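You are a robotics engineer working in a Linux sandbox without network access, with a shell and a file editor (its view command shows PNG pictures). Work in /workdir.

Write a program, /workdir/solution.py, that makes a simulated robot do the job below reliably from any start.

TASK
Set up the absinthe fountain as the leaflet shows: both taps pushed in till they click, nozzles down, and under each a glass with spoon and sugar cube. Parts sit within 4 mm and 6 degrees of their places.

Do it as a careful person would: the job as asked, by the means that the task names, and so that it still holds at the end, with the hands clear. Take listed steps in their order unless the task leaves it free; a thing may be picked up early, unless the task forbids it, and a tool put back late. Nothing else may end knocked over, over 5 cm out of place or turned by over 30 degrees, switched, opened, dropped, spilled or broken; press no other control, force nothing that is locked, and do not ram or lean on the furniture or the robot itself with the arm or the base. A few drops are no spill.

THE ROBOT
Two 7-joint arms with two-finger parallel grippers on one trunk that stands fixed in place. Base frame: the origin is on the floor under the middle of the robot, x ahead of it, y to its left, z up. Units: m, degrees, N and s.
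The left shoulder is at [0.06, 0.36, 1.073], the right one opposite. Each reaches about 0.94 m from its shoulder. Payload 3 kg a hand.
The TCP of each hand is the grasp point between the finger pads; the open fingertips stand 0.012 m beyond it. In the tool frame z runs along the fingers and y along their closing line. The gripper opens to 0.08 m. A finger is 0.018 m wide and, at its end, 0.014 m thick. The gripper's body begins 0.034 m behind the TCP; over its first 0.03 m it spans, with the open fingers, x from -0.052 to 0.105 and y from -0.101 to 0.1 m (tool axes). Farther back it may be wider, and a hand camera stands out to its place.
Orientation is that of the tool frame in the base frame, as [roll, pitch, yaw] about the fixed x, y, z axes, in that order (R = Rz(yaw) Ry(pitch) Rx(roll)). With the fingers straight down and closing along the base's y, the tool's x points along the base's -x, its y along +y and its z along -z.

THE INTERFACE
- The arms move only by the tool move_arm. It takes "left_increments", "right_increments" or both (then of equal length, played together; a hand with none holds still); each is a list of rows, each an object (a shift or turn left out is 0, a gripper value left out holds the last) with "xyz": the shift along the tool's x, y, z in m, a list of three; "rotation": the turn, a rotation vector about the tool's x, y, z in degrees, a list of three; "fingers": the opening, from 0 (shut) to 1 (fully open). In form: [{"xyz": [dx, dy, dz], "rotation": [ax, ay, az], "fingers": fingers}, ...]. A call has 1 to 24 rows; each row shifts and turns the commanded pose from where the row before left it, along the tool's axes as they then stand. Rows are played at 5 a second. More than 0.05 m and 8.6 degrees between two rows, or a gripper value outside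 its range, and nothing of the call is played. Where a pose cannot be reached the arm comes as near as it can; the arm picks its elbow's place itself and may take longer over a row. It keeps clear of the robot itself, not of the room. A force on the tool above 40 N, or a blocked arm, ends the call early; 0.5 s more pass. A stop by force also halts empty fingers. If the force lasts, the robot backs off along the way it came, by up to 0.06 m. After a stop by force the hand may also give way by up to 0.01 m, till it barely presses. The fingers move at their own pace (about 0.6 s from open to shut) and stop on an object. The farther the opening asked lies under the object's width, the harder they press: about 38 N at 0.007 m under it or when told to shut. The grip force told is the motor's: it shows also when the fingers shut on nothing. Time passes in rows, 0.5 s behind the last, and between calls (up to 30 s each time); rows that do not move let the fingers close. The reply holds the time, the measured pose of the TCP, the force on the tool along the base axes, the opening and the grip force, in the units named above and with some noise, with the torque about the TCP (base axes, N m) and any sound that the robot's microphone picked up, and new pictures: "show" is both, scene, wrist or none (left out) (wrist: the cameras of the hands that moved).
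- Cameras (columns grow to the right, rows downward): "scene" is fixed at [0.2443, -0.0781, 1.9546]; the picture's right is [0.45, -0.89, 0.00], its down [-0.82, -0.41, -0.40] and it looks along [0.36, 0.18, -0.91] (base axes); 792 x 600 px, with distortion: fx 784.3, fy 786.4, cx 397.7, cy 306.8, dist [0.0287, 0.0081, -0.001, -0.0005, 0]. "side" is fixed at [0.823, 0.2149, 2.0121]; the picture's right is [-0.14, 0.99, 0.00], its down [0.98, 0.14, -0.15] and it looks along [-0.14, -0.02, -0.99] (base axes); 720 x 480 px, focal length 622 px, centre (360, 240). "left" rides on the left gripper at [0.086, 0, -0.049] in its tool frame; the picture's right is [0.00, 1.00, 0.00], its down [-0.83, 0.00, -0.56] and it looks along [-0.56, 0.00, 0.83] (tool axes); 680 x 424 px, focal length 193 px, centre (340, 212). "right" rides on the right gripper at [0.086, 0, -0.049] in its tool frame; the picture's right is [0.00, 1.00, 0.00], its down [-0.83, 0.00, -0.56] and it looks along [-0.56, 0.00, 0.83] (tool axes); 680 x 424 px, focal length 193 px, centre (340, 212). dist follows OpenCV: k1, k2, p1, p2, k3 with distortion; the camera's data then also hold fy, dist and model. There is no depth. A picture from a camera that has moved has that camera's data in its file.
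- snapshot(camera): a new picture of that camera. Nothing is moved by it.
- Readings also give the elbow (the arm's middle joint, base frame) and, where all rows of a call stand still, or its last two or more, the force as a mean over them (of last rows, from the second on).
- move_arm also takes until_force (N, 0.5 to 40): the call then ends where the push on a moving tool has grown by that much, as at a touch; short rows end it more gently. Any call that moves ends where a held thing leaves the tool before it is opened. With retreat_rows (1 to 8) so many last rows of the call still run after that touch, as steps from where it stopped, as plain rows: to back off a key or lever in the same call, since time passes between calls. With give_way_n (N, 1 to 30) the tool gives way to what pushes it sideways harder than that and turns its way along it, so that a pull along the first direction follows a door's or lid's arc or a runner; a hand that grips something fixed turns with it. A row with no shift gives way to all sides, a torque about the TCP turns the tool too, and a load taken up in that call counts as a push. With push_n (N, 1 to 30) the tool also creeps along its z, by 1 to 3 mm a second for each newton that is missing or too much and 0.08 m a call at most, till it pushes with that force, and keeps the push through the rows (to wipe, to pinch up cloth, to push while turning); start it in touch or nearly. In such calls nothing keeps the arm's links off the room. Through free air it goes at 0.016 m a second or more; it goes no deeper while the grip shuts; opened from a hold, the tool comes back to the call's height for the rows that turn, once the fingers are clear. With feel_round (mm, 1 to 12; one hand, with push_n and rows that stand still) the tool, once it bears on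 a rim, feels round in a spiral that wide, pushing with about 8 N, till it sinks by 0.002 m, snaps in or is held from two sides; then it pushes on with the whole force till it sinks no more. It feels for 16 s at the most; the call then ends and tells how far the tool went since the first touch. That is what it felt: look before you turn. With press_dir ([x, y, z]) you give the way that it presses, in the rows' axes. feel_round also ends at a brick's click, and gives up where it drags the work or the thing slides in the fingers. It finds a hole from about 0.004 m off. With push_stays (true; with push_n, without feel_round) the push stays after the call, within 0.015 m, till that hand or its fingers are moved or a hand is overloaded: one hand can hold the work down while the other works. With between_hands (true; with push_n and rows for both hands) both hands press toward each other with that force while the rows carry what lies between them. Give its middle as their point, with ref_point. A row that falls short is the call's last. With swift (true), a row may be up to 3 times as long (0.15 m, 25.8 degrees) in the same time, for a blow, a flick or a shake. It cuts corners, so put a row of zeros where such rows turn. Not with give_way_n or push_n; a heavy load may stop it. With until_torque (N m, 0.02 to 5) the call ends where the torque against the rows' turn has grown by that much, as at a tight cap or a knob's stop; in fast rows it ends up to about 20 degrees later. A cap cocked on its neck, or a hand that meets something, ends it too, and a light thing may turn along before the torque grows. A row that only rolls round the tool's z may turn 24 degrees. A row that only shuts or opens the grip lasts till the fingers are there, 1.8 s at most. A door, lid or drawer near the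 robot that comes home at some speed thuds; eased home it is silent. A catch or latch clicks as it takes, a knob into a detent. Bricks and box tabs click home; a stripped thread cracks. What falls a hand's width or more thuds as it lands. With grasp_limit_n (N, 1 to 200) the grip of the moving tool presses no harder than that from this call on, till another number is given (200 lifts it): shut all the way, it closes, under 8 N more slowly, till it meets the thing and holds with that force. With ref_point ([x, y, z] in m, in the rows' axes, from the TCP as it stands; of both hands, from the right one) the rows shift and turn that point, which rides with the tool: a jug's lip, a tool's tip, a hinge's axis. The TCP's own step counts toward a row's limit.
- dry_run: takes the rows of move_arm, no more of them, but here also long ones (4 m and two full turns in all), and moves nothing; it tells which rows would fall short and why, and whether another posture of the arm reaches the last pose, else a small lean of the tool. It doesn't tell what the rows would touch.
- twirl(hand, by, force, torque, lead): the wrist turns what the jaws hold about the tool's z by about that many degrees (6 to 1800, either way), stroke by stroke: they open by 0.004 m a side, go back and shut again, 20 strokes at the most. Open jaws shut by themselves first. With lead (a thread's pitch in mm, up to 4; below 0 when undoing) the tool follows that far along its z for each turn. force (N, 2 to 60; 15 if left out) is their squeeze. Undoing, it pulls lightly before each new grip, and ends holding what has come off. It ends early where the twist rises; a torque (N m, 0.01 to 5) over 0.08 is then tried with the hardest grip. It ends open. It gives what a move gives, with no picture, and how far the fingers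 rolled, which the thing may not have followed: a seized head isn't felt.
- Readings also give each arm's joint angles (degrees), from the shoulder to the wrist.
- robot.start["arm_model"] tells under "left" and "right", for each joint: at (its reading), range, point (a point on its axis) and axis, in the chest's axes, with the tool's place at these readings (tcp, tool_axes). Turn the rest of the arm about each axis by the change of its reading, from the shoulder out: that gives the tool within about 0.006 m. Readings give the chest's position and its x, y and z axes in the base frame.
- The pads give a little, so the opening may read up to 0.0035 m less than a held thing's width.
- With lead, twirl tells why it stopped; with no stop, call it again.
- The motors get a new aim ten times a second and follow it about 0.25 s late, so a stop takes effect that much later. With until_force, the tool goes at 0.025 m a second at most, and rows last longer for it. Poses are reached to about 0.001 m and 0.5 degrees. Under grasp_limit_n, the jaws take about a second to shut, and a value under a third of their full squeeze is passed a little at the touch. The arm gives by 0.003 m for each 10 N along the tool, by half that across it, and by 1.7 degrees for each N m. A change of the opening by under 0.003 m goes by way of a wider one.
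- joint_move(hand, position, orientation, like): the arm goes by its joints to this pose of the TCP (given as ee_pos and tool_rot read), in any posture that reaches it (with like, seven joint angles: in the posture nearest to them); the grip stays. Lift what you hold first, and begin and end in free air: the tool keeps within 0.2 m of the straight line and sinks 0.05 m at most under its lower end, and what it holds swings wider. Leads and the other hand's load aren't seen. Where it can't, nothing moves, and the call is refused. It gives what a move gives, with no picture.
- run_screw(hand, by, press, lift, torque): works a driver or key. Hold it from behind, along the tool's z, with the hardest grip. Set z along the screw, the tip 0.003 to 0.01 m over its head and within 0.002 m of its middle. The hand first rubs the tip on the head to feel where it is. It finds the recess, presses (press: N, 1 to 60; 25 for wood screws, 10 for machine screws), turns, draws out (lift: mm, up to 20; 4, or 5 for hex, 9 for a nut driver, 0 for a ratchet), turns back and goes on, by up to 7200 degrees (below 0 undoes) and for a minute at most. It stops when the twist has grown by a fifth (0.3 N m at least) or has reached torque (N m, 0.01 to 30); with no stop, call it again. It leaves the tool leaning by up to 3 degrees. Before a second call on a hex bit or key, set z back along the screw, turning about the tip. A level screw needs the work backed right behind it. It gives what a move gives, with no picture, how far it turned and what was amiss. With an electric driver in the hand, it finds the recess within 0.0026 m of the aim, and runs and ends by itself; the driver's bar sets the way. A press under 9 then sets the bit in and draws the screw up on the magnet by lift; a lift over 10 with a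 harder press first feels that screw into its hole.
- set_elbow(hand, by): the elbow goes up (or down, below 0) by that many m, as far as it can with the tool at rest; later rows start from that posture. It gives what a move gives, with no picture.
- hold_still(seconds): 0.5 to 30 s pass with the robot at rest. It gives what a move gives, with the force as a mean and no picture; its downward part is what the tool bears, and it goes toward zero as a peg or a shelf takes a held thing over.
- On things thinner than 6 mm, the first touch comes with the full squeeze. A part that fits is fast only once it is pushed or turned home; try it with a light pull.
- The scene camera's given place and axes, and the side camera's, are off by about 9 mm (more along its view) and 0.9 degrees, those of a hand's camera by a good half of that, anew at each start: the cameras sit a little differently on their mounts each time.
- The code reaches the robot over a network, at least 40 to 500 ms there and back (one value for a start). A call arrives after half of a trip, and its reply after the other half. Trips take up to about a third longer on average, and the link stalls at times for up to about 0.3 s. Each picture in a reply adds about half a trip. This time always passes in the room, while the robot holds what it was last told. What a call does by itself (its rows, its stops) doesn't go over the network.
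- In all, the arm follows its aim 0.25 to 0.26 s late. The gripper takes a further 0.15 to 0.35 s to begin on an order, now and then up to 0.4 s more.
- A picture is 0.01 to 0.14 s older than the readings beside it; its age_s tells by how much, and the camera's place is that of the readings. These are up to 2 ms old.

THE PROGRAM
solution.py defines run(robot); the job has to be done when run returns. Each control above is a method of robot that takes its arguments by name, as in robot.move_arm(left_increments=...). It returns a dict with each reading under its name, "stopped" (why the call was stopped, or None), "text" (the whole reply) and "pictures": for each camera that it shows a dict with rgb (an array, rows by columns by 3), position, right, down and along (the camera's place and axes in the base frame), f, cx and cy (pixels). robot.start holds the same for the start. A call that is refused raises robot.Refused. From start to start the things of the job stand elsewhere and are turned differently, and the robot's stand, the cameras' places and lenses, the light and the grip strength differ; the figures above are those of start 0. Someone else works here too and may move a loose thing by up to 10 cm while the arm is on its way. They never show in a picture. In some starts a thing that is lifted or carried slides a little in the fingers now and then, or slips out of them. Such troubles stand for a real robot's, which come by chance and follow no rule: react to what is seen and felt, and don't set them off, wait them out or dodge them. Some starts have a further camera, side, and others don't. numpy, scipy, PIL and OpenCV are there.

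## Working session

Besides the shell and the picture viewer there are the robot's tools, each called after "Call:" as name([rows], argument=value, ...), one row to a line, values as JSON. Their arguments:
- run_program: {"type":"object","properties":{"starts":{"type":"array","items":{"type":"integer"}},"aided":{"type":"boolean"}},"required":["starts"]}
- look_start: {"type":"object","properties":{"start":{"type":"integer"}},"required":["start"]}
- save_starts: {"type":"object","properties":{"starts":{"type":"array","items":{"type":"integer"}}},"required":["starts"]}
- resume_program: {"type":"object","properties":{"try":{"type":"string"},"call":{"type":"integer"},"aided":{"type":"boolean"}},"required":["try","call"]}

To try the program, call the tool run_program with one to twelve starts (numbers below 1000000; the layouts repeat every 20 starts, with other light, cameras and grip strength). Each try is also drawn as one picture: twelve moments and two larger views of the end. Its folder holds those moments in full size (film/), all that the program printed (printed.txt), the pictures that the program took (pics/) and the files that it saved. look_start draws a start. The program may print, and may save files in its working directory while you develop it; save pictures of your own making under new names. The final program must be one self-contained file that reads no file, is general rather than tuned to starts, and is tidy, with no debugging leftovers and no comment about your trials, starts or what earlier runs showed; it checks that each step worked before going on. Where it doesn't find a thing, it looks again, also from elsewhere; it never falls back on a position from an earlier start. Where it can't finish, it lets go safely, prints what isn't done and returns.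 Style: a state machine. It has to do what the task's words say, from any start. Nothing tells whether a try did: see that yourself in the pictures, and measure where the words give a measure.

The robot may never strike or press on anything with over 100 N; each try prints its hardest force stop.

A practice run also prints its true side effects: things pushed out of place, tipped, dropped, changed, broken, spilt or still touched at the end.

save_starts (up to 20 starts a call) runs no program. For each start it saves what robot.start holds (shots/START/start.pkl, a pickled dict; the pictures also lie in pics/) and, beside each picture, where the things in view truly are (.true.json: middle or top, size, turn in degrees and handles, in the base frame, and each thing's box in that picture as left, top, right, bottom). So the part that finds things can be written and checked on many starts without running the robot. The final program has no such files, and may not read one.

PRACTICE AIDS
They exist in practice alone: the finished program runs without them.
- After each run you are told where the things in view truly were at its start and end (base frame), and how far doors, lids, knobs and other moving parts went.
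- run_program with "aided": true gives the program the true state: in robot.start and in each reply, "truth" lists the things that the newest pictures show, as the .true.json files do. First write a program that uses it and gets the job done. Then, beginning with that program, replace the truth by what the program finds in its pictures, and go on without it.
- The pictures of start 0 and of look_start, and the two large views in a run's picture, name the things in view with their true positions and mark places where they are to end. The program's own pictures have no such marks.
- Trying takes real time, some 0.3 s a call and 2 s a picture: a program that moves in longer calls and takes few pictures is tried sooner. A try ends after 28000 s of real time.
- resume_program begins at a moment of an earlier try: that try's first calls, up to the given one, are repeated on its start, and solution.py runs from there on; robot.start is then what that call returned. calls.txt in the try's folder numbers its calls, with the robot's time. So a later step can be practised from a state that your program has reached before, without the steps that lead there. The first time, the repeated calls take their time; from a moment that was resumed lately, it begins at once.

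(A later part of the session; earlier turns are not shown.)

```bash
cd /workdir; cat src/f_steps.py src/g_hand.py
```

```text
# ---------------------------------------------------------------- the steps of the leaflet

@dataclass(eq=False)
class Step:
    """One part of the set-up.

    offset:  its pose in the frame of the step that bears it
    hover:   the shift, in its own frame, at which it is clear of that
    loose:   it only lies there, so nothing guides it to its place
    part:    the part that has been seen in this place
    tries:   how often it has been put there amiss
    """
    name: str
    kind: Kind
    host: "Step"
    offset: np.ndarray
    hover: tuple
    loose: bool = False
    part: Part = None
    tries: int = 0

    def ideal(self, base):
        return self.host.ideal(base) @ self.offset if self.host else base

    def goal(self, base):
        frame = self.ideal(base)
        if self.host and self.host.part:
            on_host = self.host.part.frame @ self.offset
            frame = between(frame, on_host, 2)[0] if self.loose else on_host
        return Goal(frame, frame[:3, :3] @ self.hover * MM, self)


def leaflet_steps():
    """The steps in their order. The round end of the base is on the right, the spoons point away."""
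    def above(height, x=0.0, yaw=0.0):
        return upright((x * MM, 0, height * MM), yaw)

    base = Step("base", BASE, None, np.eye(4), (0, 0, 8))
    stem = Step("stem", STEM, base, above(16), (0, 0, 34))
    globe = Step("globe", GLOBE, stem, above(125), (0, 0, 30))
    basket = Step("basket", BASKET, globe, above(70), (0, 0, 75))
    lid = Step("lid", LID, basket, above(70), (0, 0, 20))
    glasses, spoons, cubes, taps = [], [], [], []
    for side, x, yaw in (("left", -RING, 0), ("right", RING, 180)):
        glasses.append(Step(f"{side} glass", GLASS, base, above(16, x, 90), (0, 0, 14)))
        spoons.append(Step(f"{side} spoon", SPOON, glasses[-1], above(99), (0, 0, 14), loose=True))
        cubes.append(Step(f"{side} cube", CUBE, spoons[-1], above(2), (0, 0, 12), loose=True))
        taps.append(Step(f"{side} tap", TAP, globe, above(SOCKET_HEIGHT, x, yaw), (-20, 0, 0)))
    return [base, stem, globe, basket, lid, *glasses, *spoons, *cubes, *taps]


class Planner:
    """Chooses the next move: straight to the leaflet's place if it can, else by way of a free spot."""

    def __init__(self, arms, parked, room, parts, steps):
        self.arms, self.parked, self.room, self.parts, self.steps = arms, parked, room, parts, steps
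        self.base = next(part for part in parts if part.kind is BASE)
        self.failed = []
        self.homes = [Part(part.kind, part.frame) for part in parts
                      if part.kind in (SPOON, TAP) and part.position[2] > room.table + 0.01]

    def obstacles(self, hand, parts=None):
        other, = (balls for name, balls in self.parked.items() if name != hand)
        return Obstacles(self.room, self.parts if parts is None else parts, other)

    def loose(self, kind):
        return [part for part in self.parts if part.kind is kind and not part.placed]

    def scene_before(self, kind, base):
        """The parts as they will stand when the turn of a kind has come."""
        earlier = list(itertools.takewhile(lambda step: step.kind is not kind, self.steps))
        return ([Part(step.kind, step.ideal(base)) for step in earlier]
                + [part for part in self.parts if all(part.kind is not step.kind for step in earlier)])

    def direct(self, part, goal, parts=None):
        return plan_move(self.arms, part, goal, lambda hand: self.obstacles(hand, parts), self.failed)

    def awkwardness(self, part, parts):
        """The cost of the easiest grasp of a part among others."""
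        return min(pick_costs(arm, part, self.obstacles(hand, parts)).min() for hand, arm in self.arms.items())

    def roomy_spots(self, part, toward, parts, for_both, rest=np.eye(4)):
        """Goals on the table, turned like a pose and near it, at which one or both hands have room; the best first."""
        room = self.room
        frames = np.array([upright((x, y, room.table), yaw_of(toward))
                           for x in np.arange(room.front + 0.04, room.back - 0.04, 0.03)
                           for y in np.arange(room.right + 0.05, room.wall - 0.1, 0.03)])
        obstacles = Obstacles(room, parts).without(part).without_table()
        grip = GRASPS[part.kind.name][0].frame[2, 3]
        room_for_hand = np.array([[0, 0, grip, 0.025], [-0.02, 0, grip + 0.09, 0.07]])
        crowding = (Obstacles.FAR - obstacles.clearance(posed(frames, room_for_hand)[:, :, None])).sum(1)
        stretch = np.sort([np.linalg.norm(frames[:, :2, 3] - arm.shoulder[:2], axis=1) for arm in self.arms.values()], axis=0)
        cost = (np.maximum(stretch[int(for_both)] - 0.72, 0) / 0.05 + crowding / 0.03 + 0.5 * (frames[:, 0, 3] < room.front + 0.06)
                + np.linalg.norm(frames[:, :2, 3] - toward[:2, 3], axis=1) * (1 if for_both else 4))
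        usable = ((obstacles.clearance(posed(frames @ rest, skin(part.kind))) > 0.015)
                  & (np.linalg.norm(frames[:, :2, 3] - part.position[:2], axis=1) > 0.06))
        chosen = []
        for k in np.argsort(cost):
            if usable[k] and all(gap(frames[k], frames[other])[0] > 0.035 for other in chosen):
                chosen.append(k)
                yield Goal(frames[k] @ rest, np.array([0, 0, 0.014]), period=15 * part.toppled)

    def holder_spots(self, part, goal):
        """Goals for a spoon or a tap: the free places on its holder, and for a spoon the other glass."""
        vacant = [home.frame for home in self.homes if home.kind is part.kind
                  and not any(other.kind is part.kind and gap(other.frame, home.frame)[0] < 0.02 for other in self.parts)]
        if part.kind is TAP:
            return [Goal(frame @ upright((0, 0, 0), turn), np.array([0, 0, 0.026]))
                    for turn in (0, 30, -30, 60, -60, 90, -90) for frame in vacant]
        glasses = [step.goal(self.base.frame).frame for step in self.due() if step is not goal.step and step.kind is SPOON]
        return [Goal(frame, np.array([0, 0, 0.014])) for frame in vacant + glasses]

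    def lay_out(self, part):
        """A move that lays a toppled part down in the open, on its side if it can, with its top toward the robot."""
        sides = [TAP.resting(82, turn) for turn in (90, -90)] if part.kind is TAP else []
        as_it_lies = part.kind.resting(tilt_of(part.frame), np.degrees(np.arctan2(part.frame[2, 1], -part.frame[2, 0])))
        for rest, yaw in itertools.product(sides + [as_it_lies], (180, 130, 230)):
            spots = self.roomy_spots(part, upright(part.position, yaw), self.parts, True, raised(rest, 4 * MM))
            for spot in itertools.islice(spots, 2):
                plan = self.direct(part, replace(spot, period=360))
                if plan:
                    return plan
        return None

    def staged(self, part, goal, later):
        """The first of the moves that take a part to a goal; the rest must work in the later scene."""
        if not np.isfinite(self.awkwardness(part, self.parts)):
            return None
        if part.kind in (SPOON, TAP):
            spots = self.holder_spots(part, goal)
        else:
            spots = itertools.islice(self.roomy_spots(part, goal.frame, self.parts + later, True), 5 if part.toppled else 12)
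        found, rest = [], [other for other in later if other is not part]
        for spot in spots:
            first = self.direct(part, spot)
            second = first and self.direct(Part(part.kind, first.target), goal, rest)
            if second:
                found.append((first.cost + second.cost, first))
            if len(found) == 2:
                break
        if found:
            return min(found, key=lambda item: item[0])[1]
        if part.toppled:
            return self.lay_out(part) if part.kind is not LID else None
        if part.kind in (SPOON, TAP) or self.awkwardness(part, later) < 0.8:
            return None
        spots = itertools.islice(self.roomy_spots(part, part.frame, self.parts + later, False), 12)
        return next(filter(None, (self.direct(part, spot) for spot in spots
                                  if self.awkwardness(Part(part.kind, spot.frame), rest) < 0.8)), None)

    def set_aside(self, part):
        """A move to a spot from which a part can go to its place when its turn has come."""
        step = next(step for step in self.steps if step.kind is part.kind and not step.part)
        later = self.parts if step in self.due() else self.scene_before(part.kind, self.base.frame)
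        return self.staged(part, step.goal(self.base.frame), later)

    def make_room(self, part):
        """A move that takes a neighbour out of the way of the hand."""
        neighbours = [other for kind in (GLASS, STEM, GLOBE, BASKET, LID, CUBE) for other in self.loose(kind)
                      if other is not part and gap(part.frame, other.frame)[0] < 0.16]
        neighbours.sort(key=lambda other: (self.awkwardness(part, [item for item in self.parts if item is not other]),
                                           gap(part.frame, other.frame)[0]))
        return next(filter(None, map(self.set_aside, neighbours)), None)

    @cached_property
    def working_poses(self):
        """For the spoons, cubes and taps: the tool poses, in the base's frame, that are clear of the fountain."""
        found, site = [], upright((self.room.front + 0.1, 0, self.room.table), -90)
        for step in self.steps[7:]:
            kind, frame = step.kind, step.ideal(site)
            tools = np.array([frame @ upright((0, 0, 0), turn) @ grasp.frame
                              for turn in range(0, 360, kind.period) for grasp in GRASPS[kind.name]])
            built = Obstacles(self.room, [part for part in self.scene_before(kind, site) if part not in self.parts])
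            ways = np.stack(way_out(tools) + [shifted(tools, frame[:3, :3] @ step.hover * MM)], 1)
            free = built.clearance(posed(ways, hand_balls(GRASPS[kind.name][0].release))).min(1)
            found.append(inverse(site) @ ways[free > min(free.max() - MM, 4 * MM)][:, [0, -1]])
        return found

    def spare_reach(self, sites):
        """The reach that the arms would have to spare where it is tightest, for each pose of the base."""
        return np.min([np.max([arm.spare_reach(sites[:, None, None] @ tools).min(2).max(1) for arm in self.arms.values()], axis=0)
                       for tools in self.working_poses], axis=0)

    def base_stands_well(self):
        return abs(wrap(yaw_of(self.base.frame) + 90)) < 30 and self.spare_reach(self.base.frame[None])[0] > 15 * MM

    def resite_base(self):
        """A move that turns the base the leaflet's way and brings it within reach."""
        shifts = np.arange(-0.105, 0.106, 0.015)
        sites = np.array([upright(self.base.position + (x, y, 0), yaw)
                          for x in shifts for y in shifts for yaw in range(-114, -77, 6)])
        reach = self.spare_reach(sites)
        sites, reach = sites[reach > 18 * MM], reach[reach > 18 * MM]
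        free = Obstacles(self.room, self.parts).without(self.base).without_table().clearance(posed(sites, skin(BASE)))
        cost = (np.maximum(0.04 - reach, 0) / 0.015 + (Obstacles.FAR - free) / 0.01
                + np.linalg.norm(sites[:, :3, 3] - self.base.position, axis=1) / 0.04 + np.abs(sites[:, 0, 0]) * 2)
        plans = (self.direct(self.base, Goal(sites[k], np.array([0, 0, 8 * MM]), self.steps[0]))
                 for k in np.argsort(cost)[:60:3] if free[k] > 5 * MM)
        return next(filter(None, plans), None)

    def clear_ahead(self):
        """A move that takes a part away from where the fountain would shut it in."""
        for step in self.steps[5::2]:
            later = self.scene_before(step.kind, self.base.frame)
            for part in self.loose(step.kind):
                if self.awkwardness(part, later) > 2:
                    plan = self.set_aside(part) or self.make_room(part)
                    if plan:
                        return plan
        return None

    def due(self):
        """The open steps of the kind whose turn it is."""
        waiting = [step for step in self.steps if not step.part]
        return [step for step in waiting if step.kind is waiting[0].kind]

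    def next_move(self):
        due = self.due()
        if due[0].kind is BASE:
            return self.resite_base()
        fallen = [part for part in self.parts if part.toppled or part.kind is SPOON and part.position[2] < self.room.table + 0.01]
        plan = next(filter(None, map(self.set_aside, fallen)), None) or due[0].kind is STEM and self.clear_ahead()
        if plan:
            return plan
        goals, parts = [step.goal(self.base.frame) for step in due], self.loose(due[0].kind)
        plans = {(part, goal.step): self.direct(part, goal) for part in parts for goal in goals}

        def cost(pair):
            return plans[pair].cost if plans[pair] else 10

        for pairs in sorted((list(zip(order, due)) for order in itertools.permutations(parts)),
                            key=lambda pairs: sum(map(cost, pairs))):
            for part, step in sorted(pairs, key=cost, reverse=due[0].kind is SPOON):
                plan = plans[part, step]
                if not plan or plan.makeshift:
                    plan = self.staged(part, step.goal(self.base.frame), self.parts) or plan
                if plan:
                    return plan
        return next(filter(None, map(self.make_room, parts)), None)


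# ---------------------------------------------------------------- driving a hand

class Setback(Exception):
    """A step did not go as planned."""


class Hand:
    """One arm of the robot with its gripper and camera. Moves start from the measured pose."""

    def __init__(self, robot, name, readings):
        self.robot, self.name, self.readings = robot, name, readings
        chest = pose(readings["chest position"])
        chest[:3, :3] = np.transpose(readings["chest axes"])
        self.arm = Arm(readings["arm_model"][name], chest)
        self.correction = np.eye(4)
        self.load, self.held = None, np.eye(4)      # the part in the fingers, and its pose in the tool frame
        self.sounds = []

    def reading(self, name):
        return np.array(self.readings[f"{self.name}_{name}"], float)

    @property
    def tool(self):
        frame = pose(self.reading("ee_pos"))
        frame[:3, :3] = Rotation.from_euler("xyz", self.reading("tool_rot"), degrees=True).as_matrix()
        return frame

    @property
    def joints(self):
        return self.reading("joint angles")

    @property
    def width(self):
        return float(self.reading("grip_width"))

    def balls(self):
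        return self.arm.all_balls(self.joints[None], hand_balls(self.width))[0]

    def bearing(self, frame):
        """The tool's pose at which the held part has a pose."""
        return frame @ inverse(self.held)

    def call(self, control, **arguments):
        reply = getattr(self.robot, control)(**arguments)
        self.readings.update(reply)
        self.sounds += [line for line in reply["text"].splitlines() if line.startswith("heard")]
        return reply

    def play(self, rows, **options):
        """Play rows in as few calls as may be; gives the reason if they were stopped."""
        for index in range(0, len(rows), 24):
            reply = self.call("move_arm", **{f"{self.name}_increments": rows[index:index + 24]}, **options)
            if reply["stopped"]:
                return reply["stopped"]
        return None

    def rows(self, waypoints, stride):
        path = dense([self.tool, *waypoints], stride, min(7.5, 400 * stride))
        return [{"xyz": step[:3, 3].tolist(),
                 "rotation": Rotation.from_matrix(step[:3, :3]).as_rotvec(degrees=True).tolist()}
                for step in inverse(path[:-1]) @ path[1:]]

    def move(self, *waypoints, stride=0.025):
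        """Move along straight lines through free air."""
        stopped = self.play(self.rows(waypoints, stride))
        distance, angle = gap(self.tool, waypoints[-1])
        if stopped or distance > 8 * MM or angle > 4:
            raise Setback(f"the {self.name} hand did not get through ({stopped or 'it fell short'})")

    def settle(self, goal, tolerance=0.35 * MM):
        """Take up what the arm has missed of a pose."""
        for _ in range(4):
            distance, angle = gap(self.tool, goal)
            if distance < tolerance and angle < 0.3:
                return
            self.move(goal, stride=0.012)

    def feel(self, goal, force, stride):
        """Move toward a pose until the push has grown by the force; tells whether it did."""
        return bool(self.play(self.rows([goal], stride), until_force=force))

    def set_fingers(self, width, **options):
        self.play([{"fingers": float(np.clip(width / 0.08, 0, 1))}], **options)

    def take_posture(self, joints):
        """Go to a posture along a straight line of the joints, or else take the tool along the same curve."""
        for step in np.linspace(self.joints, joints, int(np.abs(joints - self.joints).max() / 45) + 2)[1:]:
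            tool = self.arm.forward(step[None])[0][0]
            turn = Rotation.from_matrix(tool[:3, :3]).as_euler("xyz", degrees=True)
            try:
                reply = self.call("joint_move", hand=self.name, position=tool[:3, 3].tolist(),
                                  orientation=turn.tolist(), like=step.tolist())
            except self.robot.Refused:
                self.move(*self.arm.forward(np.linspace(self.joints, step, 6)[1:])[0])
                continue
            if reply["stopped"]:
                raise Setback(f"the {self.name} arm was stopped ({reply['stopped']})")

    def look(self):
        reply = self.call("move_arm", **{f"{self.name}_increments": [{}]}, show="wrist")
        load = self.load and Part(self.load.kind, self.tool @ self.held)
        return View(self.name, reply["pictures"][self.name], self.tool, self.width, self.correction, load)


def vantages(hand, view, part, obstacles):
    """Free poses near a hand's own from which it would see most of a part, each unlike those before it."""
    directions = unit(np.array([step for step in itertools.product((-1, 0, 1), (-1, 0, 1), (0, 1)) if any(step)]))
    start, shifts = hand.tool, 0.04 * directions
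    ways = shifted(np.tile(start, (len(shifts), 4, 1, 1)), shifts[:, None] * np.linspace(0.25, 1, 4)[:, None])
    body = hand_balls(hand.width)
    if hand.load:
        body = np.vstack([body, posed(hand.held, skin(hand.load.kind))])
    wanted = min(obstacles.clearance(posed(start, body)[None])[0] - 0.5 * MM, 8 * MM)
    _, through = hand.arm.follow(np.tile(hand.joints, (len(ways), 1)), ways.transpose(1, 0, 2, 3))
    free = through & (obstacles.clearance(posed(ways, body)).min(1) > wanted) & (hand.arm.spare_reach(ways[:, -1]) > 4 * MM)
    others = [other for other in obstacles.parts if other is not part]
    merits = {k: Edges(part.kind, part.frame, [view.moved_to(ways[k, -1])], others, 1).weights.sum() for k in np.flatnonzero(free)}
    chosen = []
    for k in sorted(merits, key=merits.get, reverse=True):
        if all(directions[k] @ directions[other] < 0.4 for other in chosen):
            chosen.append(k)
    return ways[chosen, -1]


def viewpoints(planner, point, count):
    """Hands and postures from which a point on the table is seen from several sides, high over loose things."""
    tools = np.array([tool_pose(point, azimuth, lean) @ pose((-0.05, 0, -height / np.cos(np.radians(lean))))
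                      for azimuth in range(-120, 121, 30) for lean in (0, 20, 40) for height in (0.17, 0.22)])
    eyes = (tools @ CAMERA_MOUNT)[:, :3, 3]
    marks = point + np.array([(x, y, 0.02) for x in (-0.07, 0, 0.07) for y in (-0.07, 0, 0.07)])
    tall = [part for part in planner.parts if part.placed]
    blind = np.array([np.any([part.kind.covers(carry(inverse(part.frame), marks), carry(inverse(part.frame), eye), 5 * MM)
                              for part in tall] + [np.zeros(len(marks))], axis=0).mean() for eye in eyes])
    options = []
    for name, arm in planner.arms.items():
        obstacles = planner.obstacles(name)
        joints, reached = arm.postures(tools)
        for k, seed in zip(*np.nonzero(reached & (arm.leeway(joints) > 8))):
            if obstacles.clearance(arm.all_balls(joints[k, seed][None], hand_balls(0.08)))[0] > 0.025:
                cost = (3 * blind[k] + 5 * np.linalg.norm(eyes[k] - point) + np.abs(joints[k, seed, [2, 4, 6]]).sum() / 400
                        + 2 * np.linalg.norm(eyes[k, :2] - arm.shoulder[:2]))
                options.append((cost, name, k, joints[k, seed]))
    chosen = []
    while options and len(chosen) < count:
        chosen.append(min(options, key=lambda option: option[0]))
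        options = [option for option in options if np.linalg.norm(eyes[option[2]] - eyes[chosen[-1][2]]) > 0.09]
    return sorted(((name, posture) for _, name, _, posture in chosen), key=lambda item: item[0])
```

```bash
cd /workdir; cat src/h_job.py; cat dev/spy.py
```

```text
# ---------------------------------------------------------------- the job

SURVEY = {
    "left": [((0.55, 0.30, 1.05), 0, 0), ((0.62, 0.33, 1.00), -40, 15), ((0.66, 0.12, 0.98), -20, -10),
             ((0.72, 0.15, 1.00), 80, 0), ((0.76, 0.22, 0.98), 0, 25), ((0.80, 0.34, 1.00), 30, 0),
             ((0.66, 0.36, 1.00), 55, 10)],
    "right": [((0.55, -0.20, 1.05), 0, 0), ((0.62, -0.25, 1.00), 40, 15), ((0.68, 0.00, 0.98), 20, -10),
              ((0.72, -0.05, 1.00), -80, 0), ((0.76, -0.08, 0.98), 0, 25), ((0.82, -0.20, 0.98), -20, 0),
              ((0.66, -0.26, 0.96), -30, 0)]}
PARK = {"left": tool_pose((0.42, 0.33, 1.08)), "right": tool_pose((0.42, -0.35, 1.08))}
INVENTORY = [BASE, TAP_BLOCK, DISH, GLOBE, STEM, BASKET, GLASS, GLASS, TAP, TAP, SPOON, SPOON, SPOON_REST, LID, CUBE, CUBE]
FIXTURES = (TAP_BLOCK, DISH, SPOON_REST)
SQUEEZE = {GLASS: 20, CUBE: 20}                            # N; the others take the full grip
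SEATING_FORCE = {BASE: 12, SPOON: 2, CUBE: 2}              # N; 4 for the others
CLICK_FORCE = 7
TOPS = {LID: (17, 26), TAP: (16, 26), SPOON: (18, 26, 115), CUBE: (17, 26, 117)}    # mm; where small things may land
BLOCKED_AT = {STEM: 8, GLOBE: 7, BASKET: 8, LID: 4}        # mm short of its place at which a part has not gone in
FEELERS = [(0, 0), (0, 1), (1, 0), (-1, 0), (0, -1), (1, 1), (-1, 1), (-1, -1), (1, -1), (0, 2), (2, 0), (-2, 0), (0, -2)]
MOST_SETBACKS, MOST_MOVES, MOST_INSPECTIONS = 14, 45, 3

State = Enum("State", "SURVEY FIND PLAN_NEXT APPROACH LOOK SEARCH GRIP CARRY AIM SEAT PUSH_HOME RELEASE CHECK "
                      "TRUE_UP RECOVER INSPECT FINISH DONE")


def misfit(part, frame):
    """How far a part is from a pose, as a share of what is allowed. A tap's place is set by its click."""
    distance, angle = gap(part.frame, frame)
    return max(distance / ((7 if part.kind is TAP else 4) * MM), angle / (5 if part.kind is TAP else 6))


class Job:
    """The state machine. Each state is the method of its name, which gives the next state."""

    def __init__(self, robot):
        readings = dict(robot.start)
        self.hands = {name: Hand(robot, name, readings) for name in HANDS}
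        self.steps, self.parts, self.views = leaflet_steps(), [], []
        self.rest, self.room, self.planner = {}, None, None
        self.plan, self.trail, self.sought, self.vouched = None, [], [], None
        self.surveys = self.moves = self.setbacks = self.inspections = 0

    def run(self):
        state = State.SURVEY
        while state is not State.DONE:
            try:
                state = getattr(self, state.name.lower())()
            except (Setback, self.hands["left"].robot.Refused) as setback:
                print(f"Setback in {state.name}: {setback}.")
                self.setbacks += 1
                if state is State.FINISH:
                    state = State.DONE
                else:
                    state = State.RECOVER if self.plan and self.setbacks <= MOST_SETBACKS else State.FINISH
        undone = [step.name for step in self.steps if not step.part]
        print(f"Not done: {', '.join(undone)}." if undone else "The fountain is set up.")

    # ------------------------------------------------------------ helpers

    @property
    def hand(self):
        return self.hands[self.plan.hand]

    def others(self, part):
        return [other for other in self.parts if other is not part]

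    def obstacles(self, hand):
        other, = (other for other in self.hands.values() if other is not hand)
        return Obstacles(self.room, self.others(hand.load), other.balls())

    def travel(self, hand, posture):
        """Take an empty hand to a posture, with the other one out of the way."""
        for other in self.hands.values():
            if other is not hand:
                self.park(other)
        self.go(hand, posture)

    def go(self, hand, posture):
        path = hand.arm.joint_path(hand.joints, posture, hand_balls(hand.width), self.obstacles(hand))
        if path is None:
            raise Setback(f"no free way for the {hand.name} arm")
        for joints in path:
            hand.take_posture(joints)

    def park(self, hand):
        if gap(hand.tool, PARK[hand.name])[0] > 0.04:
            self.go(hand, self.rest[hand.name])

    def look_at(self, point, count):
        """Pictures of a point from several sides."""
        views = []
        for name, posture in viewpoints(self.planner, point, count):
            self.travel(self.hands[name], posture)
            views.append(self.hands[name].look())
        return views

    def look_round(self, part, count):
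        """A picture from where the hand is, and some from those poses nearby that show most of a part."""
        hand, start = self.hand, self.hand.tool
        views = [hand.look()]
        for tool in vantages(hand, views[0], part, self.obstacles(hand))[:count]:
            hand.move(tool, stride=0.012)
            views.append(hand.look())
            hand.move(start, stride=0.012)
        return views

    def measure(self, part, views, shift, turn):
        """Correct the pose of a part by the views; tells whether they show it there."""
        freedom = freedoms(part.kind, part.frame, shift, turn)
        if part.kind is TAP and part.position[2] > self.room.table + 0.1:
            freedom[2, 3:] = 12 * part.frame[:3, 0]         # in its socket it can only roll
        frame, match = fit(part.kind, part.frame, views, self.others(part), freedom)
        if match > LEAST_MATCH:
            part.frame = frame
        return match > LEAST_MATCH

    def verify(self, part, frame, views, limit):
        """The misfit of a part at a pose, after a second look if it seems over the limit; None if it is not there."""
        if self.measure(part, views, 4, 6) and misfit(part, frame) < limit:
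            return misfit(part, frame)
        part.frame = frame
        return misfit(part, frame) if self.measure(part, views + self.look_at(part.position, 3), 7, 12) else None

    def relocate(self, part, views, low, high):
        """Look for a part anywhere between two corners; the base takes along what stands on it."""
        load = [other for other in self.parts if other is part or part.placed and other.placed]
        rest = [other for other in self.parts if other not in load and other not in self.sought]
        found = best_part(part.kind, views, rest, self.room.table, low, high, fallen=True, tops=TOPS.get(part.kind, ()))
        if found:
            change = found.frame @ inverse(part.frame)
            for other in load:
                other.frame = change @ other.frame
        return bool(found)

    def reopen(self, part):
        """Count the step of a part, and all that rest on it, as not done; gives their parts."""
        freed = []
        for step in self.steps:
            if step.part and (step.part is part or step.host and not step.host.part):
                freed.append(step.part)
                step.part.placed, step.part = False, None
        return freed

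    def take_hold(self, tool):
        """Shut the fingers at about the tool pose of the planned grasp."""
        hand, part = self.hand, self.plan.part
        hand.set_fingers(0, grasp_limit_n=SQUEEZE.get(part.kind, 200))
        self.check_grip()
        missed = inverse(hand.tool) @ tool
        tilt = Rotation.from_matrix(missed[:3, :3]).as_rotvec(degrees=True)[1]
        hand.load, hand.held = part, pose(missed[:3, 3] * (1, 0, 1), (0, tilt, 0)) @ inverse(self.plan.grasp.frame)

    def holds(self):
        width = self.plan.grasp.width
        return max(width - 5 * MM, 2 * MM) < self.hand.width < width + 3 * MM

    def check_grip(self):
        if not self.holds():
            raise Setback(f"the {self.plan.part.kind.name} is not in the fingers")

    def follow_slide(self, views):
        """Take into account how the held part has slid since it was gripped. A cube hardly shows between the fingers."""
        self.check_grip()
        if self.plan.part.kind is not CUBE:
            self.hand.held = held_pose(self.views[0], views)

    def aimed(self, shift=(0, 0, 0)):
        """The tool's pose at which the held part is at its target, shifted."""
        return self.hand.bearing(shifted(self.plan.target, shift))

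    def lower(self, tool):
        """Lower the held part until it bears; gives how far the tool stays above a pose."""
        hand, kind = self.hand, self.plan.part.kind
        hand.feel(raised(tool, -5 * MM), SEATING_FORCE.get(kind, 4), MM if kind in (SPOON, CUBE) else 1.5 * MM)
        return hand.tool[2, 3] - tool[2, 3]

    def press(self, tool):
        """Push the held tap along its axis to a little beyond a pose; tells whether it clicked."""
        self.hand.sounds.clear()
        self.hand.feel(shifted(tool, 9 * MM * self.plan.target[:3, 0]), CLICK_FORCE, MM)
        self.check_grip()
        return any("snap" in sound or "click" in sound for sound in self.hand.sounds)

    def let_go(self):
        hand = self.hand
        hand.load = None
        hand.set_fingers(self.plan.grasp.release)
        hand.move(*way_out(hand.tool)[1:], stride=0.01)

    def put_back(self):
        """Carry the held part back along its way, and set it down where it came from."""
        hand, origin, path = self.hand, self.plan.origin, dense(self.trail)
        nearest = int(np.argmin(np.linalg.norm(path[:, :3, 3] - (hand.tool @ hand.held)[:3, 3], axis=1)))
        hover = raised(origin, first_lift(self.plan.part.kind))
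        back = [frame for frame in path[:nearest + 1][::-1] if gap(frame, origin)[0] > gap(hover, origin)[0]]
        hand.move(*map(hand.bearing, back + [hover]), stride=0.018)
        self.follow_slide([hand.look()])
        hand.settle(hand.bearing(hover))
        self.lower(hand.bearing(origin))
        self.plan.part.frame = origin
        self.let_go()

    # ------------------------------------------------------------ states

    def survey(self):
        """Take pictures all over the table, calibrate the cameras by them and measure the room."""
        for name in reversed(HANDS):
            self.hands[name].move(PARK[name], stride=0.04)
        shift = np.array([-0.02, 0.025 * (-1) ** self.surveys, 0.01]) * min(self.surveys, 1)
        for name, hand in self.hands.items():
            for position, azimuth, lean in SURVEY[name]:
                hand.move(tool_pose(position + shift, azimuth, lean), stride=0.04)
                self.views.append(hand.look())
            hand.move(PARK[name], stride=0.04)
            self.rest[name] = hand.joints
        self.surveys += 1
        self.views = self.views[-20:]
        corrections, cloud = calibrate(self.views)
        for name, hand in self.hands.items():
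            hand.correction = corrections[name]
        self.room = measure_room(self.views, cloud)
        return State.FIND

    def find(self):
        self.parts, missing = [], []
        for kind in INVENTORY:
            part = best_part(kind, self.views, self.parts, self.room.table, *self.room.corners())
            if part:
                self.parts.append(part)
            elif kind not in FIXTURES or self.surveys == 1:
                missing.append(kind.name)
        if missing:
            print(f"Not found: {', '.join(missing)}.")
            return State.SURVEY if self.surveys < 3 else State.FINISH
        self.views = []
        self.planner = Planner({name: hand.arm for name, hand in self.hands.items()},
                               {name: hand.balls() for name, hand in self.hands.items()},
                               self.room, self.parts, self.steps)
        return State.PLAN_NEXT

    def plan_next(self):
        if self.sought:
            return State.SEARCH
        first, base = self.steps[0], self.planner.base
        if not self.steps[1].part:
            base.placed = self.planner.base_stands_well()
            first.part = base if base.placed else None
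        if not self.planner.due():
            return State.INSPECT
        self.moves += 1
        plan = self.planner.next_move() if self.moves <= MOST_MOVES else None
        if not plan:
            print(f"No way found to set the {self.planner.due()[0].name}.")
            return State.FINISH
        self.plan = plan
        return State.APPROACH

    def approach(self):
        self.hand.set_fingers(self.plan.grasp.opening)
        self.travel(self.hand, self.plan.posture)
        self.hand.settle(raised(self.plan.grasp.tool(self.plan.part), LOOK_HEIGHT), MM)
        return State.LOOK

    def look(self):
        part = self.plan.part
        if self.measure(part, self.look_round(part, 1), 5, 10):
            return State.GRIP
        print(f"The {part.kind.name} is no longer where it was.")
        self.sought.append(part)
        return State.SEARCH

    def search(self):
        """Look for a part round where it was, and then all over the table."""
        part, (low, high) = self.sought[0], self.room.corners()
        point = np.r_[part.position[:2], self.room.table]
        views = self.look_at(point, 3)
        near = [other for other in self.parts if (other.kind is BASE or not other.placed) and other not in self.sought
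                and np.linalg.norm(other.position[:2] - point[:2]) < 0.15]
        for other in [other for other in near if not self.measure(other, views, 3, 4)]:
            self.relocate(other, views, other.position[:2] - 0.13, other.position[:2] + 0.13)
        found = False
        if part.placed and part.kind is not BASE:
            found = self.measure(part, self.look_at(part.position, 3), 5, 8)
            self.sought += [] if found else self.reopen(part)[1:]
        if not found and not self.relocate(part, views, point[:2] - 0.15, point[:2] + 0.15):
            for y, x in itertools.product(np.linspace(low[1] + 0.12, high[1] - 0.15, 5), (low[0] + 0.1, high[0] - 0.12)):
                views += self.look_at(np.array([x, y, self.room.table]), 1)
            if not self.relocate(part, views, low, high):
                print(f"The {part.kind.name} was not found again.")
                return State.FINISH
        self.vouched = self.sought.pop(0)
        return State.PLAN_NEXT

    def grip(self):
        hand, plan = self.hand, self.plan
        tool = plan.grasp.tool(plan.part)
        hand.settle(raised(tool, LOOK_HEIGHT - 0.015), MM)
        deepest = raised(tool, -plan.grasp.probe)
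        if not hand.feel(deepest, 4, 0.005):
            hand.settle(deepest)
        elif gap(hand.tool, tool)[0] < 4 * MM:
            hand.move(raised(hand.tool, (0.3 if plan.grasp.probe else 0.7) * MM))
        else:
            raise Setback(f"the fingers met something on the way to the {plan.part.kind.name}")
        self.take_hold(tool)
        plan.origin = plan.grasp.start(plan.part)
        self.trail, self.views = [plan.origin], [hand.look()]
        return State.CARRY

    def carry(self):
        hand, plan = self.hand, self.plan
        self.trail += [raised(plan.origin, first_lift(plan.part.kind)), *plan.route, shifted(plan.target, plan.goal.hover)]
        hand.move(hand.bearing(self.trail[1]), stride=0.008)
        self.check_grip()
        hand.move(*map(hand.bearing, self.trail[2:]), stride=0.008 if plan.part.kind is BASE else 0.018)
        self.check_grip()
        return State.AIM

    def aim(self):
        """Measure what is to bear the part, and how the part sits in the fingers."""
        plan, step = self.plan, self.plan.goal.step
        if not step or not step.host:
            self.follow_slide([self.hand.look()])
            return State.SEAT
        host, known = step.host.part, step.host.part.frame
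        views = self.look_round(host, 2 if step.kind is TAP else 1)
        self.follow_slide(views)
        if not self.measure(host, views, 3, 3 * (host.kind is not STEM)) and host is not self.vouched:
            self.sought.append(host)
            raise Setback(f"the {step.host.name} is not seen where it was")
        if step.loose and gap(known, host.frame)[0] < 3 * MM:
            host.frame = known
        plan.goal = step.goal(self.planner.base.frame)
        return State.PUSH_HOME if step.kind is TAP else State.SEAT

    def seat(self):
        """Lower the part into its place; where it does not go in, feel round for the way."""
        hand, plan = self.hand, self.plan
        limit = BLOCKED_AT.get(plan.part.kind, 8) * MM if plan.goal.step or plan.part.kind is TAP else np.inf
        for x, y in FEELERS:
            shift = np.array([x, y, 0]) * 1.6 * MM
            hand.settle(self.aimed(plan.goal.hover + shift))
            short = self.lower(self.aimed(shift))
            self.check_grip()
            if short < limit:
                return State.RELEASE
            hand.move(raised(hand.tool, 8 * MM), stride=0.004)
            self.follow_slide([hand.look()])
        raise Setback(f"the {plan.part.kind.name} did not go in")

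    def push_home(self):
        """Push the tap in until it clicks; where it sticks, try again a little to one side."""
        hand, axes = self.hand, self.plan.target[:3, :3]
        for y, z in FEELERS:
            shift = axes @ (0, y, z) * 2 * MM
            before = shift - 0.014 * axes[:, 0]
            hand.settle(self.aimed(before), 0.2 * MM)
            if self.press(self.aimed(shift)):
                return State.RELEASE
            hand.move(self.aimed(before), stride=0.002)
            self.follow_slide([hand.look()])
        raise Setback("the tap did not click")

    def release(self):
        self.plan.part.frame = self.plan.goal.frame if self.plan.goal.step else self.plan.target
        self.let_go()
        self.plan.posture = self.hand.joints
        return State.CHECK

    def check(self):
        """See that the part has come to rest in its place; the first tries are judged more strictly."""
        part, step = self.plan.part, self.plan.goal.step
        limit = min(0.75 + 0.1 * step.tries, 1) if step and step.host else np.inf
        off = self.verify(part, part.frame, self.look_round(part, 1), limit)
        if off is None:
            print(f"The {part.kind.name} is not seen where it was put.")
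            self.sought.append(part)
        elif off >= limit:
            print(f"The {step.name} does not sit true.")
            step.tries += 1
            if part.kind is TAP:
                return State.TRUE_UP if step.tries < 5 else State.FINISH
        elif step:
            step.part, part.placed = part, True
        return State.PLAN_NEXT

    def true_up(self):
        """Grip a tap that sits askew in its socket, turn it upright and press it home."""
        hand, part = self.hand, self.plan.part
        tool = self.plan.grasp.tool(part)
        self.travel(hand, self.plan.posture)
        hand.move(*way_out(tool)[::-1], stride=0.008)
        hand.settle(tool)
        self.take_hold(tool)
        tool = hand.bearing(upright(part.position, yaw_of(part.frame)))
        hand.move(tool, stride=0.005)
        self.press(tool)
        return State.RELEASE

    def recover(self):
        """Set down what the hand still holds, or draw it back from what it has lost."""
        hand, plan = self.hand, self.plan
        self.planner.failed.append((plan.hand, plan.grasp))
        hand.call("hold_still", seconds=1)
        if hand.load and hand.width > max(plan.grasp.width - 5 * MM, 2 * MM):
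            self.put_back()
        elif hand.load or plan.part.distance(hand.tool[None, :3, 3])[0] < 0.02:
            lost, hand.load = hand.load, None
            hand.set_fingers(hand.width + 0.012 if lost else plan.grasp.opening)
            point = (hand.tool @ hand.held)[:3, 3]
            hand.move(raised(hand.tool @ pose((0, 0, -0.02)), 0.03), stride=0.01)
            if lost and np.linalg.norm(point[:2] - plan.target[:2, 3]) < 0.015:
                return State.RELEASE
            if lost:
                lost.frame = upright((*point[:2], self.room.table))
                self.sought.append(lost)
        return State.PLAN_NEXT

    def inspect(self):
        """Look the fountain over from both sides; what is no longer in its place is done again."""
        self.inspections += 1
        views = [view for step in self.steps if step.kind is CUBE for view in self.look_at(raised(step.part.frame, 0.03)[:3, 3], 2)]
        for step in self.steps:
            part = step.part
            if step.kind not in (GLASS, SPOON, CUBE, TAP):
                continue
            off = self.verify(part, step.goal(self.planner.base.frame).frame if step.loose else part.frame, views, 1)
            if off is None or off >= 1:
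                print(f"The {step.name} is no longer in its place.")
                freed = self.reopen(part)
                self.sought += freed if off is None else []
                return State.PLAN_NEXT if self.inspections < MOST_INSPECTIONS else State.FINISH
        return State.FINISH

    def finish(self):
        for hand in self.hands.values():
            if hand.load:
                self.put_back()
            if self.planner:
                self.park(hand)
        return State.DONE


def run(robot):
    Job(robot).run()

# ---- development spy
import pickle,time,traceback,sys
np.set_printoptions(precision=1,suppress=True,linewidth=200)
KIND={'fountain base':BASE,'fountain stem':STEM,'fountain globe':GLOBE,'ice basket':BASKET,'fountain lid':LID,'absinthe glass':GLASS,'absinthe spoon':SPOON,'sugar cube':CUBE,'fountain tap':TAP,'tap block':TAP_BLOCK,'spoon rest':SPOON_REST,'sugar dish':DISH}
def from_truth(t):
    k=KIND[t['name']];c=np.array(t['centre'],float);yaw=t['yaw']
    if k is SPOON: return Part(k,upright([c[0],c[1],t['foot_top_z'][0]],yaw+180)@pose((.028,0,0)))
    if k is TAP: return Part(k,upright([c[0],c[1],t['foot_top_z'][0]+.030],yaw+90)@pose((-.018,0,0)))
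    return Part(k,upright([c[0],c[1],t['foot_top_z'][0]],yaw))
def desc(p):
    t=p.grasp.tool(p.part);u=p.target@p.grasp.frame
    az=lambda t:np.degrees(np.arctan2(-t[1,0],-t[0,0]))
    n=p.goal.step.name if p.goal.step else '~'+p.part.kind.name
    return f"{n}@{p.part.position[0]:.2f},{p.part.position[1]:.2f}>{p.target[0,3]:.2f},{p.target[1,3]:.2f}:{p.hand[0].upper()}{180-tilt_of(t):.0f}({az(t):.0f}>{az(u):.0f}){p.cost:.1f}"
T0=time.time();LOG=open('log.pkls','wb');SPY={'state':'','job':None,'truth':[],'calls':0};TR=open('trace.txt','w')
def note(*a): print(*a,file=TR,flush=True)
def err(kind,frame):
    T=[t for t in SPY['truth'] if KIND.get(t['name']) is kind and 'size' in t]
    if not T: return ''
    t=min(T,key=lambda t:np.linalg.norm(from_truth(t).position-frame[:3,3]));q=from_truth(t)
    a=wrap(yaw_of(frame)-yaw_of(q.frame),kind.period) if kind.period else 0
    return f"err{(frame[:3,3]-q.position)*1e3} yaw{a:.1f} tilt{t['tilt']}"
_call=Hand.call
def call(self,control,**a):
    try: r=_call(self,control,**a)
    except self.robot.Refused as e: note('     REFUSED',control,e,self.joints,a.get('like'));raise
    SPY['calls']+=1
    if r.get('truth') and r.get('pictures'): SPY['truth']=r['truth']
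    odd=[l for l in r['text'].split('\n') if l.startswith('heard')]
    if r['stopped'] or odd: note('     stop' if r['stopped'] else '     ',SPY['calls'],str(r['stopped'])[11:].replace('the force on the tool changed by as much as was asked','asked')[:60 if 'as was asked' not in str(r['stopped']) else 28],odd,self.reading('force'))
    return r
Hand.call=call
_look=Hand.look
def look(self):
    v=_look(self);J=SPY['job']
    pickle.dump(dict(state=SPY['state'],move=J.moves,call=SPY['calls'],hand=self.name,png=cv2.imencode('.png',v.rgb)[1].tobytes(),f=v.focal,centre=v.centre,tool=v.tool,opening=v.opening,
      correction=self.correction,load=v.load and (v.load.kind.name,v.load.frame),truth=SPY['truth'],parts=[(p.kind.name,p.frame,p.placed) for p in J.parts if p is not self.load],
      part=J.plan and (J.plan.part.kind.name,J.plan.part.frame),step=J.plan and J.plan.goal.step and J.plan.goal.step.name),LOG);LOG.flush()
    if v.load: note('     held',v.load.kind.name,'w%.1f'%(v.opening*1e3),err(v.load.kind,v.load.frame))
    return v
Hand.look=look
_measure=Job.measure
def measure(self,part,views,shift,turn):
    global fit
    before=part.frame;keep=fit;M=[]
    def fit(*a,**k):
        r=keep(*a,**k);M.append(r[1]);return r
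    try: ok=_measure(self,part,views,shift,turn)
    finally: fit=keep
    note('     measure',part.kind.name,len(views),'m%.2f'%M[-1],'d',(part.position-before[:3,3])*1e3,'%.1f'%wrap(yaw_of(part.frame)-yaw_of(before)),err(part.kind,part.frame))
    return ok
Job.measure=measure
_lower=Job.lower
def lower(self,tool):
    r=_lower(self,tool);note('     lower %.1f'%(r*1e3));return r
Job.lower=lower
_press=Job.press
def press(self,tool):
    r=_press(self,tool);note('     press',r,(inverse(self.plan.target)@self.hand.tool@self.hand.held)[:3,3]*1e3);return r
Job.press=press
_slide=Job.follow_slide
def slide(self,views):
    b=self.hand.held;_slide(self,views);d=gap(b,self.hand.held)
    if d[0]>1e-5: note('     slide %.1f mm %.1f deg'%(d[0]*1e3,d[1]),err(self.plan.part.kind,self.hand.tool@self.hand.held))
Job.follow_slide=slide
def spy(name):
    f=getattr(Job,name)
    def g(self):
        SPY['state']=name;SPY['job']=self;t=time.process_time();c=SPY['calls']
        if name in('search','recover','finish','inspect','survey','push_home','true_up'): note('  ',name,c)
        try: r=f(self)
        except Setback as e: note('   SETBACK',name,e);raise
        if name=='plan_next' and r is State.APPROACH: note(self.moves,desc(self.plan),'call',c,'t%.0f'%self.hand.readings['t'],'cpu%.0f'%(time.process_time()-t))
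        if name=='find': note('found',len(self.parts),'cpu%.0f'%(time.process_time()-t),'table %.4f'%self.room.table);pickle.dump(vars(self.room),open('room.pkl','wb'))
        return r
    setattr(Job,name,g)
for s in State:
    if s is not State.DONE: spy(s.name.lower())
_run=run
def run(robot):
    try: _run(robot)
    except Exception: traceback.print_exc(file=sys.stdout);note(traceback.format_exc())
    finally: LOG.close();note('cpu',time.process_time(),'calls',SPY['calls'],'wall',time.time()-T0,'MB',__import__('resource').getrusage(0).ru_maxrss//1024,'t',SPY['job'].hands['left'].readings['t'])
```

```bash
cd /workdir; cat dev/rescuetest.py dev/dropbench.py dev/findtest.py dev/dv.py; cat /tmp/tr.sh; ls runs | tail -12
```

```text
exec(open('/workdir/dev/plantest.py').read().split("if __name__")[0])
K={k.name:k for k in KIND.values()}
def trial(seed,name):
    rng=np.random.default_rng(seed);st=seed%20;kind=K[name];P=truth_parts(st)
    arms=arms_of(start_of(st));room=Room(**pickle.load(open(f'/workdir/dev/room{st}.pkl','rb'))) if os.path.exists(f'/workdir/dev/room{st}.pkl') else room_of(st)
    room.table=.74
    parked={h:arms[h].all_balls(np.array([PJ[h]],float),hand_balls(.08))[0] for h in HANDS}
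    S=leaflet_steps();pl=Planner(arms,parked,room,P,S)
    if not pl.base_stands_well(): pl.base.frame=pl.resite_base().target if pl.resite_base() else pl.base.frame
    if abs(wrap(yaw_of(pl.base.frame)+90))>90: pl.base.frame=pl.base.frame@upright((0,0,0),180)
    S[0].part=pl.base;pl.base.placed=True
    step=[s for s in S if s.kind is kind][-1 if seed%2 else 0]
    for s in S[1:S.index(step)]:
        p=pl.loose(s.kind)[0];p.frame=s.ideal(pl.base.frame);p.placed=True;s.part=p
    part=pl.loose(kind)[0];a,b=part.position.copy(),step.ideal(pl.base.frame)[:3,3]
    for _ in range(500):
        fall={'tap':[(82,90),(82,-90),(82,90),(82,-90),(146,0),(34,0)],'spoon':[(0,0)],'glass':[(88,0)],'stem':[(93,rng.uniform(0,180))],'globe':[(62,rng.uniform(50,130))]}.get(name,kind.falls)
        fall=fall[rng.integers(len(fall))]
        xy=(a+rng.random()*(b-a))[:2]+rng.normal(0,.04,2)
        yaw=yaw_of(part.frame)+rng.normal(0,25) if kind is SPOON else rng.uniform(0,360)
        rest=kind.resting(*fall);fr=upright((*xy,.74),yaw)@shifted(rest,carry(rest,kind.middle)*(-1,-1,0))
        if xy[0]>room.front+.02 and Obstacles(room,P).without(part).without_table().clearance(posed(fr,skin(kind))[None])[0]>-.002: break
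    part.frame=fr;out=[];t=time.time()
    while not part.placed and len(out)<6:
        p=pl.next_move()
        if not p: out.append('FAIL!! pick%.1f'%pl.awkwardness(part,P));break
        out.append(desc(p));p.part.frame=p.goal.frame if p.goal.step else p.target
        if p.goal.step: p.goal.step.part=p.part;p.part.placed=True
    print(seed,name,np.round(fall),xy,'yaw%.0f'%wrap(yaw),*out,'t%.0f'%(time.time()-t),flush=True)
for name in sys.argv[3:]:
    for seed in range(int(sys.argv[1]),int(sys.argv[2])): trial(seed,name)

# ---- drop bench: lift, tilt, open the fingers, look
import random as _r
def drop_plan(self):
    if not hasattr(self,'todo'):
        self.rng=np.random.default_rng(int(abs(self.parts[0].position[1])*1e4))
        self.todo=[p for k in (SPOON,TAP,LID,BASKET,GLASS,STEM,GLOBE) for p in self.parts if p.kind is k]
    while self.todo:
        part=self.todo.pop(0);self.moves+=1
        others=self.others(part)
        room=self.room
        pts=np.array([(x,y,room.table+.02) for x in np.arange(room.front+.1,.82,.03) for y in np.arange(room.right+.1,room.wall-.15,.03)])
        free=np.min([o.distance(pts) for o in others],axis=0)-.15*np.linalg.norm(pts[:,:2]-part.position[:2],axis=1)
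        for k in np.argsort(-free)[:12:2]:
            fr=upright((*pts[k,:2],room.table+.0),yaw_of(part.frame)+self.rng.uniform(-40,40))
            if part.kind in(SPOON,TAP): fr=raised(fr,.04)
            plan=self.planner.direct(part,Goal(fr,np.array([0,0,self.rng.uniform(.04,.09)])))
            if plan: self.plan=plan;return State.APPROACH
    return State.FINISH
def drop(self):
    hand,part=self.hand,self.plan.part
    sign=1 if (hand.tool@pose(turn=(0,10,0)))[2,2]>hand.tool[2,2] else -1
    if 180-tilt_of(hand.tool)>10: sign=-sign
    ang={SPOON:10,TAP:10,LID:45}.get(part.kind,35)
    try: hand.move(hand.tool@pose(turn=(0,sign*ang,0)))
    except Setback: pass
    hand.look()
    hand.load=None;hand.set_fingers(.08);hand.call('hold_still',seconds=2)
    part.frame=upright(np.r_[(hand.tool@hand.held)[:2,3],self.room.table])
    hand.move(raised(hand.tool,.05))
    SPY['state']='search';self.look_at(part.position,3)
    T=[t for t in SPY['truth'] if KIND.get(t['name']) is part.kind]
    if T:
        t=min(T,key=lambda t:np.linalg.norm(np.array(t['centre'][:2])-part.position[:2]))
        print(part.kind.name,'moved %.0f'%(1e3*np.linalg.norm(np.array(t['centre'][:2])-part.position[:2])),t['centre'],t['size'],t['yaw'],t['tilt'],t['foot_top_z'],hand.sounds[-1:])
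        part.frame=upright((*t['centre'][:2],self.room.table))
    hand.sounds.clear()
    return State.PLAN_NEXT
Job.plan_next=drop_plan;Job.aim=drop
Job.search=lambda self:(self.sought.clear(),State.PLAN_NEXT)[1]
spy('plan_next');spy('aim')
import time,resource
exec(open('/workdir/dev/dv.py').read())
_fit=fit;SC=[]
for st in map(int,sys.argv[1:]):
    V,cloud=survey_of(st);room=measure_room(V,cloud);T=truth_parts(st%20);P=[];out=[];t0=time.time()
    pickle.dump(vars(room),open(f'/workdir/dev/room{st%20}.pkl','wb'))
    for k in INVENTORY:
        p=best_part(k,V,P,room.table,*room.corners())
        tt=[q for q in T if q.kind is k]
        if not p: out.append(k.name+' NONE!!!');continue
        near=best_views(k,p.frame,V,5);sc=Edges(k,p.frame,near,P,5).match()+.1*tint_match(k,p.frame,near,P)
        P.append(p)
        if not tt: out.append(k.name[-5:]+' %.2f(?)'%sc);continue
        q=min(tt,key=lambda q:np.linalg.norm(q.position-p.position));d=(p.position-q.position)*1e3;a=wrap(yaw_of(p.frame)-yaw_of(q.frame),k.period) if k.period else 0
        out.append(k.name[-5:]+' %.2f'%sc+('(%.1f,%.1f,%.1f;%.0f)!!!'%(*d,a) if np.abs(d).max()>2 or abs(a)>5 else ''))
    print(st,'t%.0f'%(time.time()-t0),'MB',resource.getrusage(0).ru_maxrss//1024,' '.join(out),flush=True)
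    del V,near
import sys,pickle,os
sys.path.insert(0,'/workdir');sys.path.insert(0,'/workdir/dev')
import glob
exec(''.join(open(f).read() for f in sorted(glob.glob('/workdir/src/*.py'))))
np.set_printoptions(precision=2,suppress=True,linewidth=200)
KIND={'fountain base':BASE,'fountain stem':STEM,'fountain globe':GLOBE,'ice basket':BASKET,'fountain lid':LID,'absinthe glass':GLASS,'absinthe spoon':SPOON,'sugar cube':CUBE,'fountain tap':TAP,'tap block':TAP_BLOCK,'spoon rest':SPOON_REST,'sugar dish':DISH}
def from_truth(t):
    k=KIND[t['name']];c=np.array(t['centre'],float);yaw=t['yaw']
    if k is SPOON: return Part(k,upright([c[0],c[1],t['foot_top_z'][0]],yaw+180)@pose((.028,0,0)))
    if k is TAP: return Part(k,upright([c[0],c[1],t['foot_top_z'][0]+.030],yaw+90)@pose((-.018,0,0)))
    return Part(k,upright([c[0],c[1],t['foot_top_z'][0]],yaw))
def truth_parts(start):
    import truthlib
    return [from_truth(t) for t in truthlib.things(start) if t['name'] in KIND]
def corr(e): return pose(np.array(e[:3])*MM,e[3:])
def draw(view,parts,others=None,box=None,sc=3,focus=None):
    """overlay; picture turned upright"""
    pts=[]
    for p in parts:
        P,_,w=p.kind.outline(carry(inverse(p.frame),view.eye));P=carry(p.frame,P)
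        uv,ins=view.project(P);ins&=~view.hidden(P,[o for o in (others or parts) if o is not p]);pts.append(uv[ins])
    if box is None:
        a=np.vstack(pts if focus is None else [pts[focus]])
        if len(a)==0: return np.zeros((10,10,3),np.uint8)
        box=np.r_[np.maximum(a.min(0)-10,0),np.minimum(a.max(0)+10,[680,424])].astype(int)
    if sc<0: sc=-sc/max(box[2]-box[0],box[3]-box[1])
    im=cv2.resize(view.rgb[box[1]:box[3],box[0]:box[2],::-1].copy(),None,fx=sc,fy=sc,interpolation=cv2.INTER_CUBIC)
    im=(255*(im/255.)**.75).astype(np.uint8)
    for uv in np.vstack(pts):
        q=((uv-box[:2]+.5)*sc-.5)*16;cv2.circle(im,(int(q[0]),int(q[1])),10,(255,0,255),-1,cv2.LINE_AA,4)
    return im[::-1,::-1].copy()
def sheet(ims,W=1500,f='/tmp/a.png'):
    rows=[[]];w=0
    for i in ims:
        if w+i.shape[1]>W and rows[-1]: rows.append([]);w=0
        rows[-1].append(i);w+=i.shape[1]+3
    R=[np.hstack([np.pad(i,((0,max(j.shape[0] for j in r)-i.shape[0]+3),(0,3),(0,0))) for i in r]) for r in rows]
    W=max(r.shape[1] for r in R);cv2.imwrite(f,np.vstack([np.pad(r,((0,0),(0,W-r.shape[1]),(0,0))) for r in R]))
def xviews(run,E):
    L=pickle.load(open(f'/workdir/runs/{run}/log.pkl','rb'))
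    return [View(h,r['pictures'][h],tool_of(r,h),r.get(h+'_grip_width',.08),corr(E[h])) for t,h,r in L]
E0={'left':[-1.83,1.8,-1.33,-.24,.13,.15],'right':[-3.89,-8.38,-.45,-.06,.28,-.44]}
E6={'left':[-1.93,-1.01,5.65,.14,.39,.07],'right':[-4.02,.57,-1.99,-.25,.14,.17]}
def start_of(st): return pickle.load(open(f'/workdir/shots/{st%20}/start.pkl','rb'))
def arms_of(s):
    chest=pose(s['chest position']);chest[:3,:3]=np.transpose(s['chest axes'])
    return {h:Arm(s['arm_model'][h],chest) for h in HANDS}
DISHY={0:-.135,1:-.285,2:-.135,3:-.135,4:-.185,5:-.235,6:-.285,7:-.085,8:-.235,9:-.235,10:-.135,11:-.185,12:-.135,13:-.185,14:-.185,15:-.135,16:-.285,17:-.285,18:-.285,19:-.285}
def room_of(st):
    d=DISHY[st%20]
    by=[p for p in truth_parts(st%20) if p.kind is BASE][0].position[1]
    return Room(.74,.511,.93,d-.143,d+.864,upright((1.005,by+.04,.87))@pose(turn=(0,-60,0)))

def tool_of(r,h):
    f=pose(r[h+'_ee_pos']);f[:3,:3]=Rotation.from_euler('xyz',r[h+'_tool_rot'],degrees=True).as_matrix();return f
SURV=(21,22,24,25,26,28,31,33,35,36)
def survey_of(st):
    L=pickle.load(open(f'/workdir/runs/014_start{st}/log.pkl','rb'));C,cloud,val=pickle.load(open(f'/workdir/runs/014_start{st}/cal.pkl','rb'))
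    return [View(h,r['pictures'][h],tool_of(r,h),.08,C[h]) for t,h,r in L],cloud
#!/bin/bash
# tr.sh run from-regex to-regex
awk -v a="$2" -v b="$3" '$0~a{f=1} f&&b!=""&&$0~b{exit} f' /workdir/runs/$1/trace.txt | sed -e 's/^     / /; s/(left hand): //; s/(right hand): //; s/asked;[^[]*/ask /; s/  */ /g; s/\[ /[/g; s/ tilt0//; s/ yaw-\?0\.0//' | cut -c1-150
024_start45
024_start48
024_start50
024_start51
024_start52
024_start55
025_start0
025_start3
025_start4
025_start6
025_start7
025_start9
```

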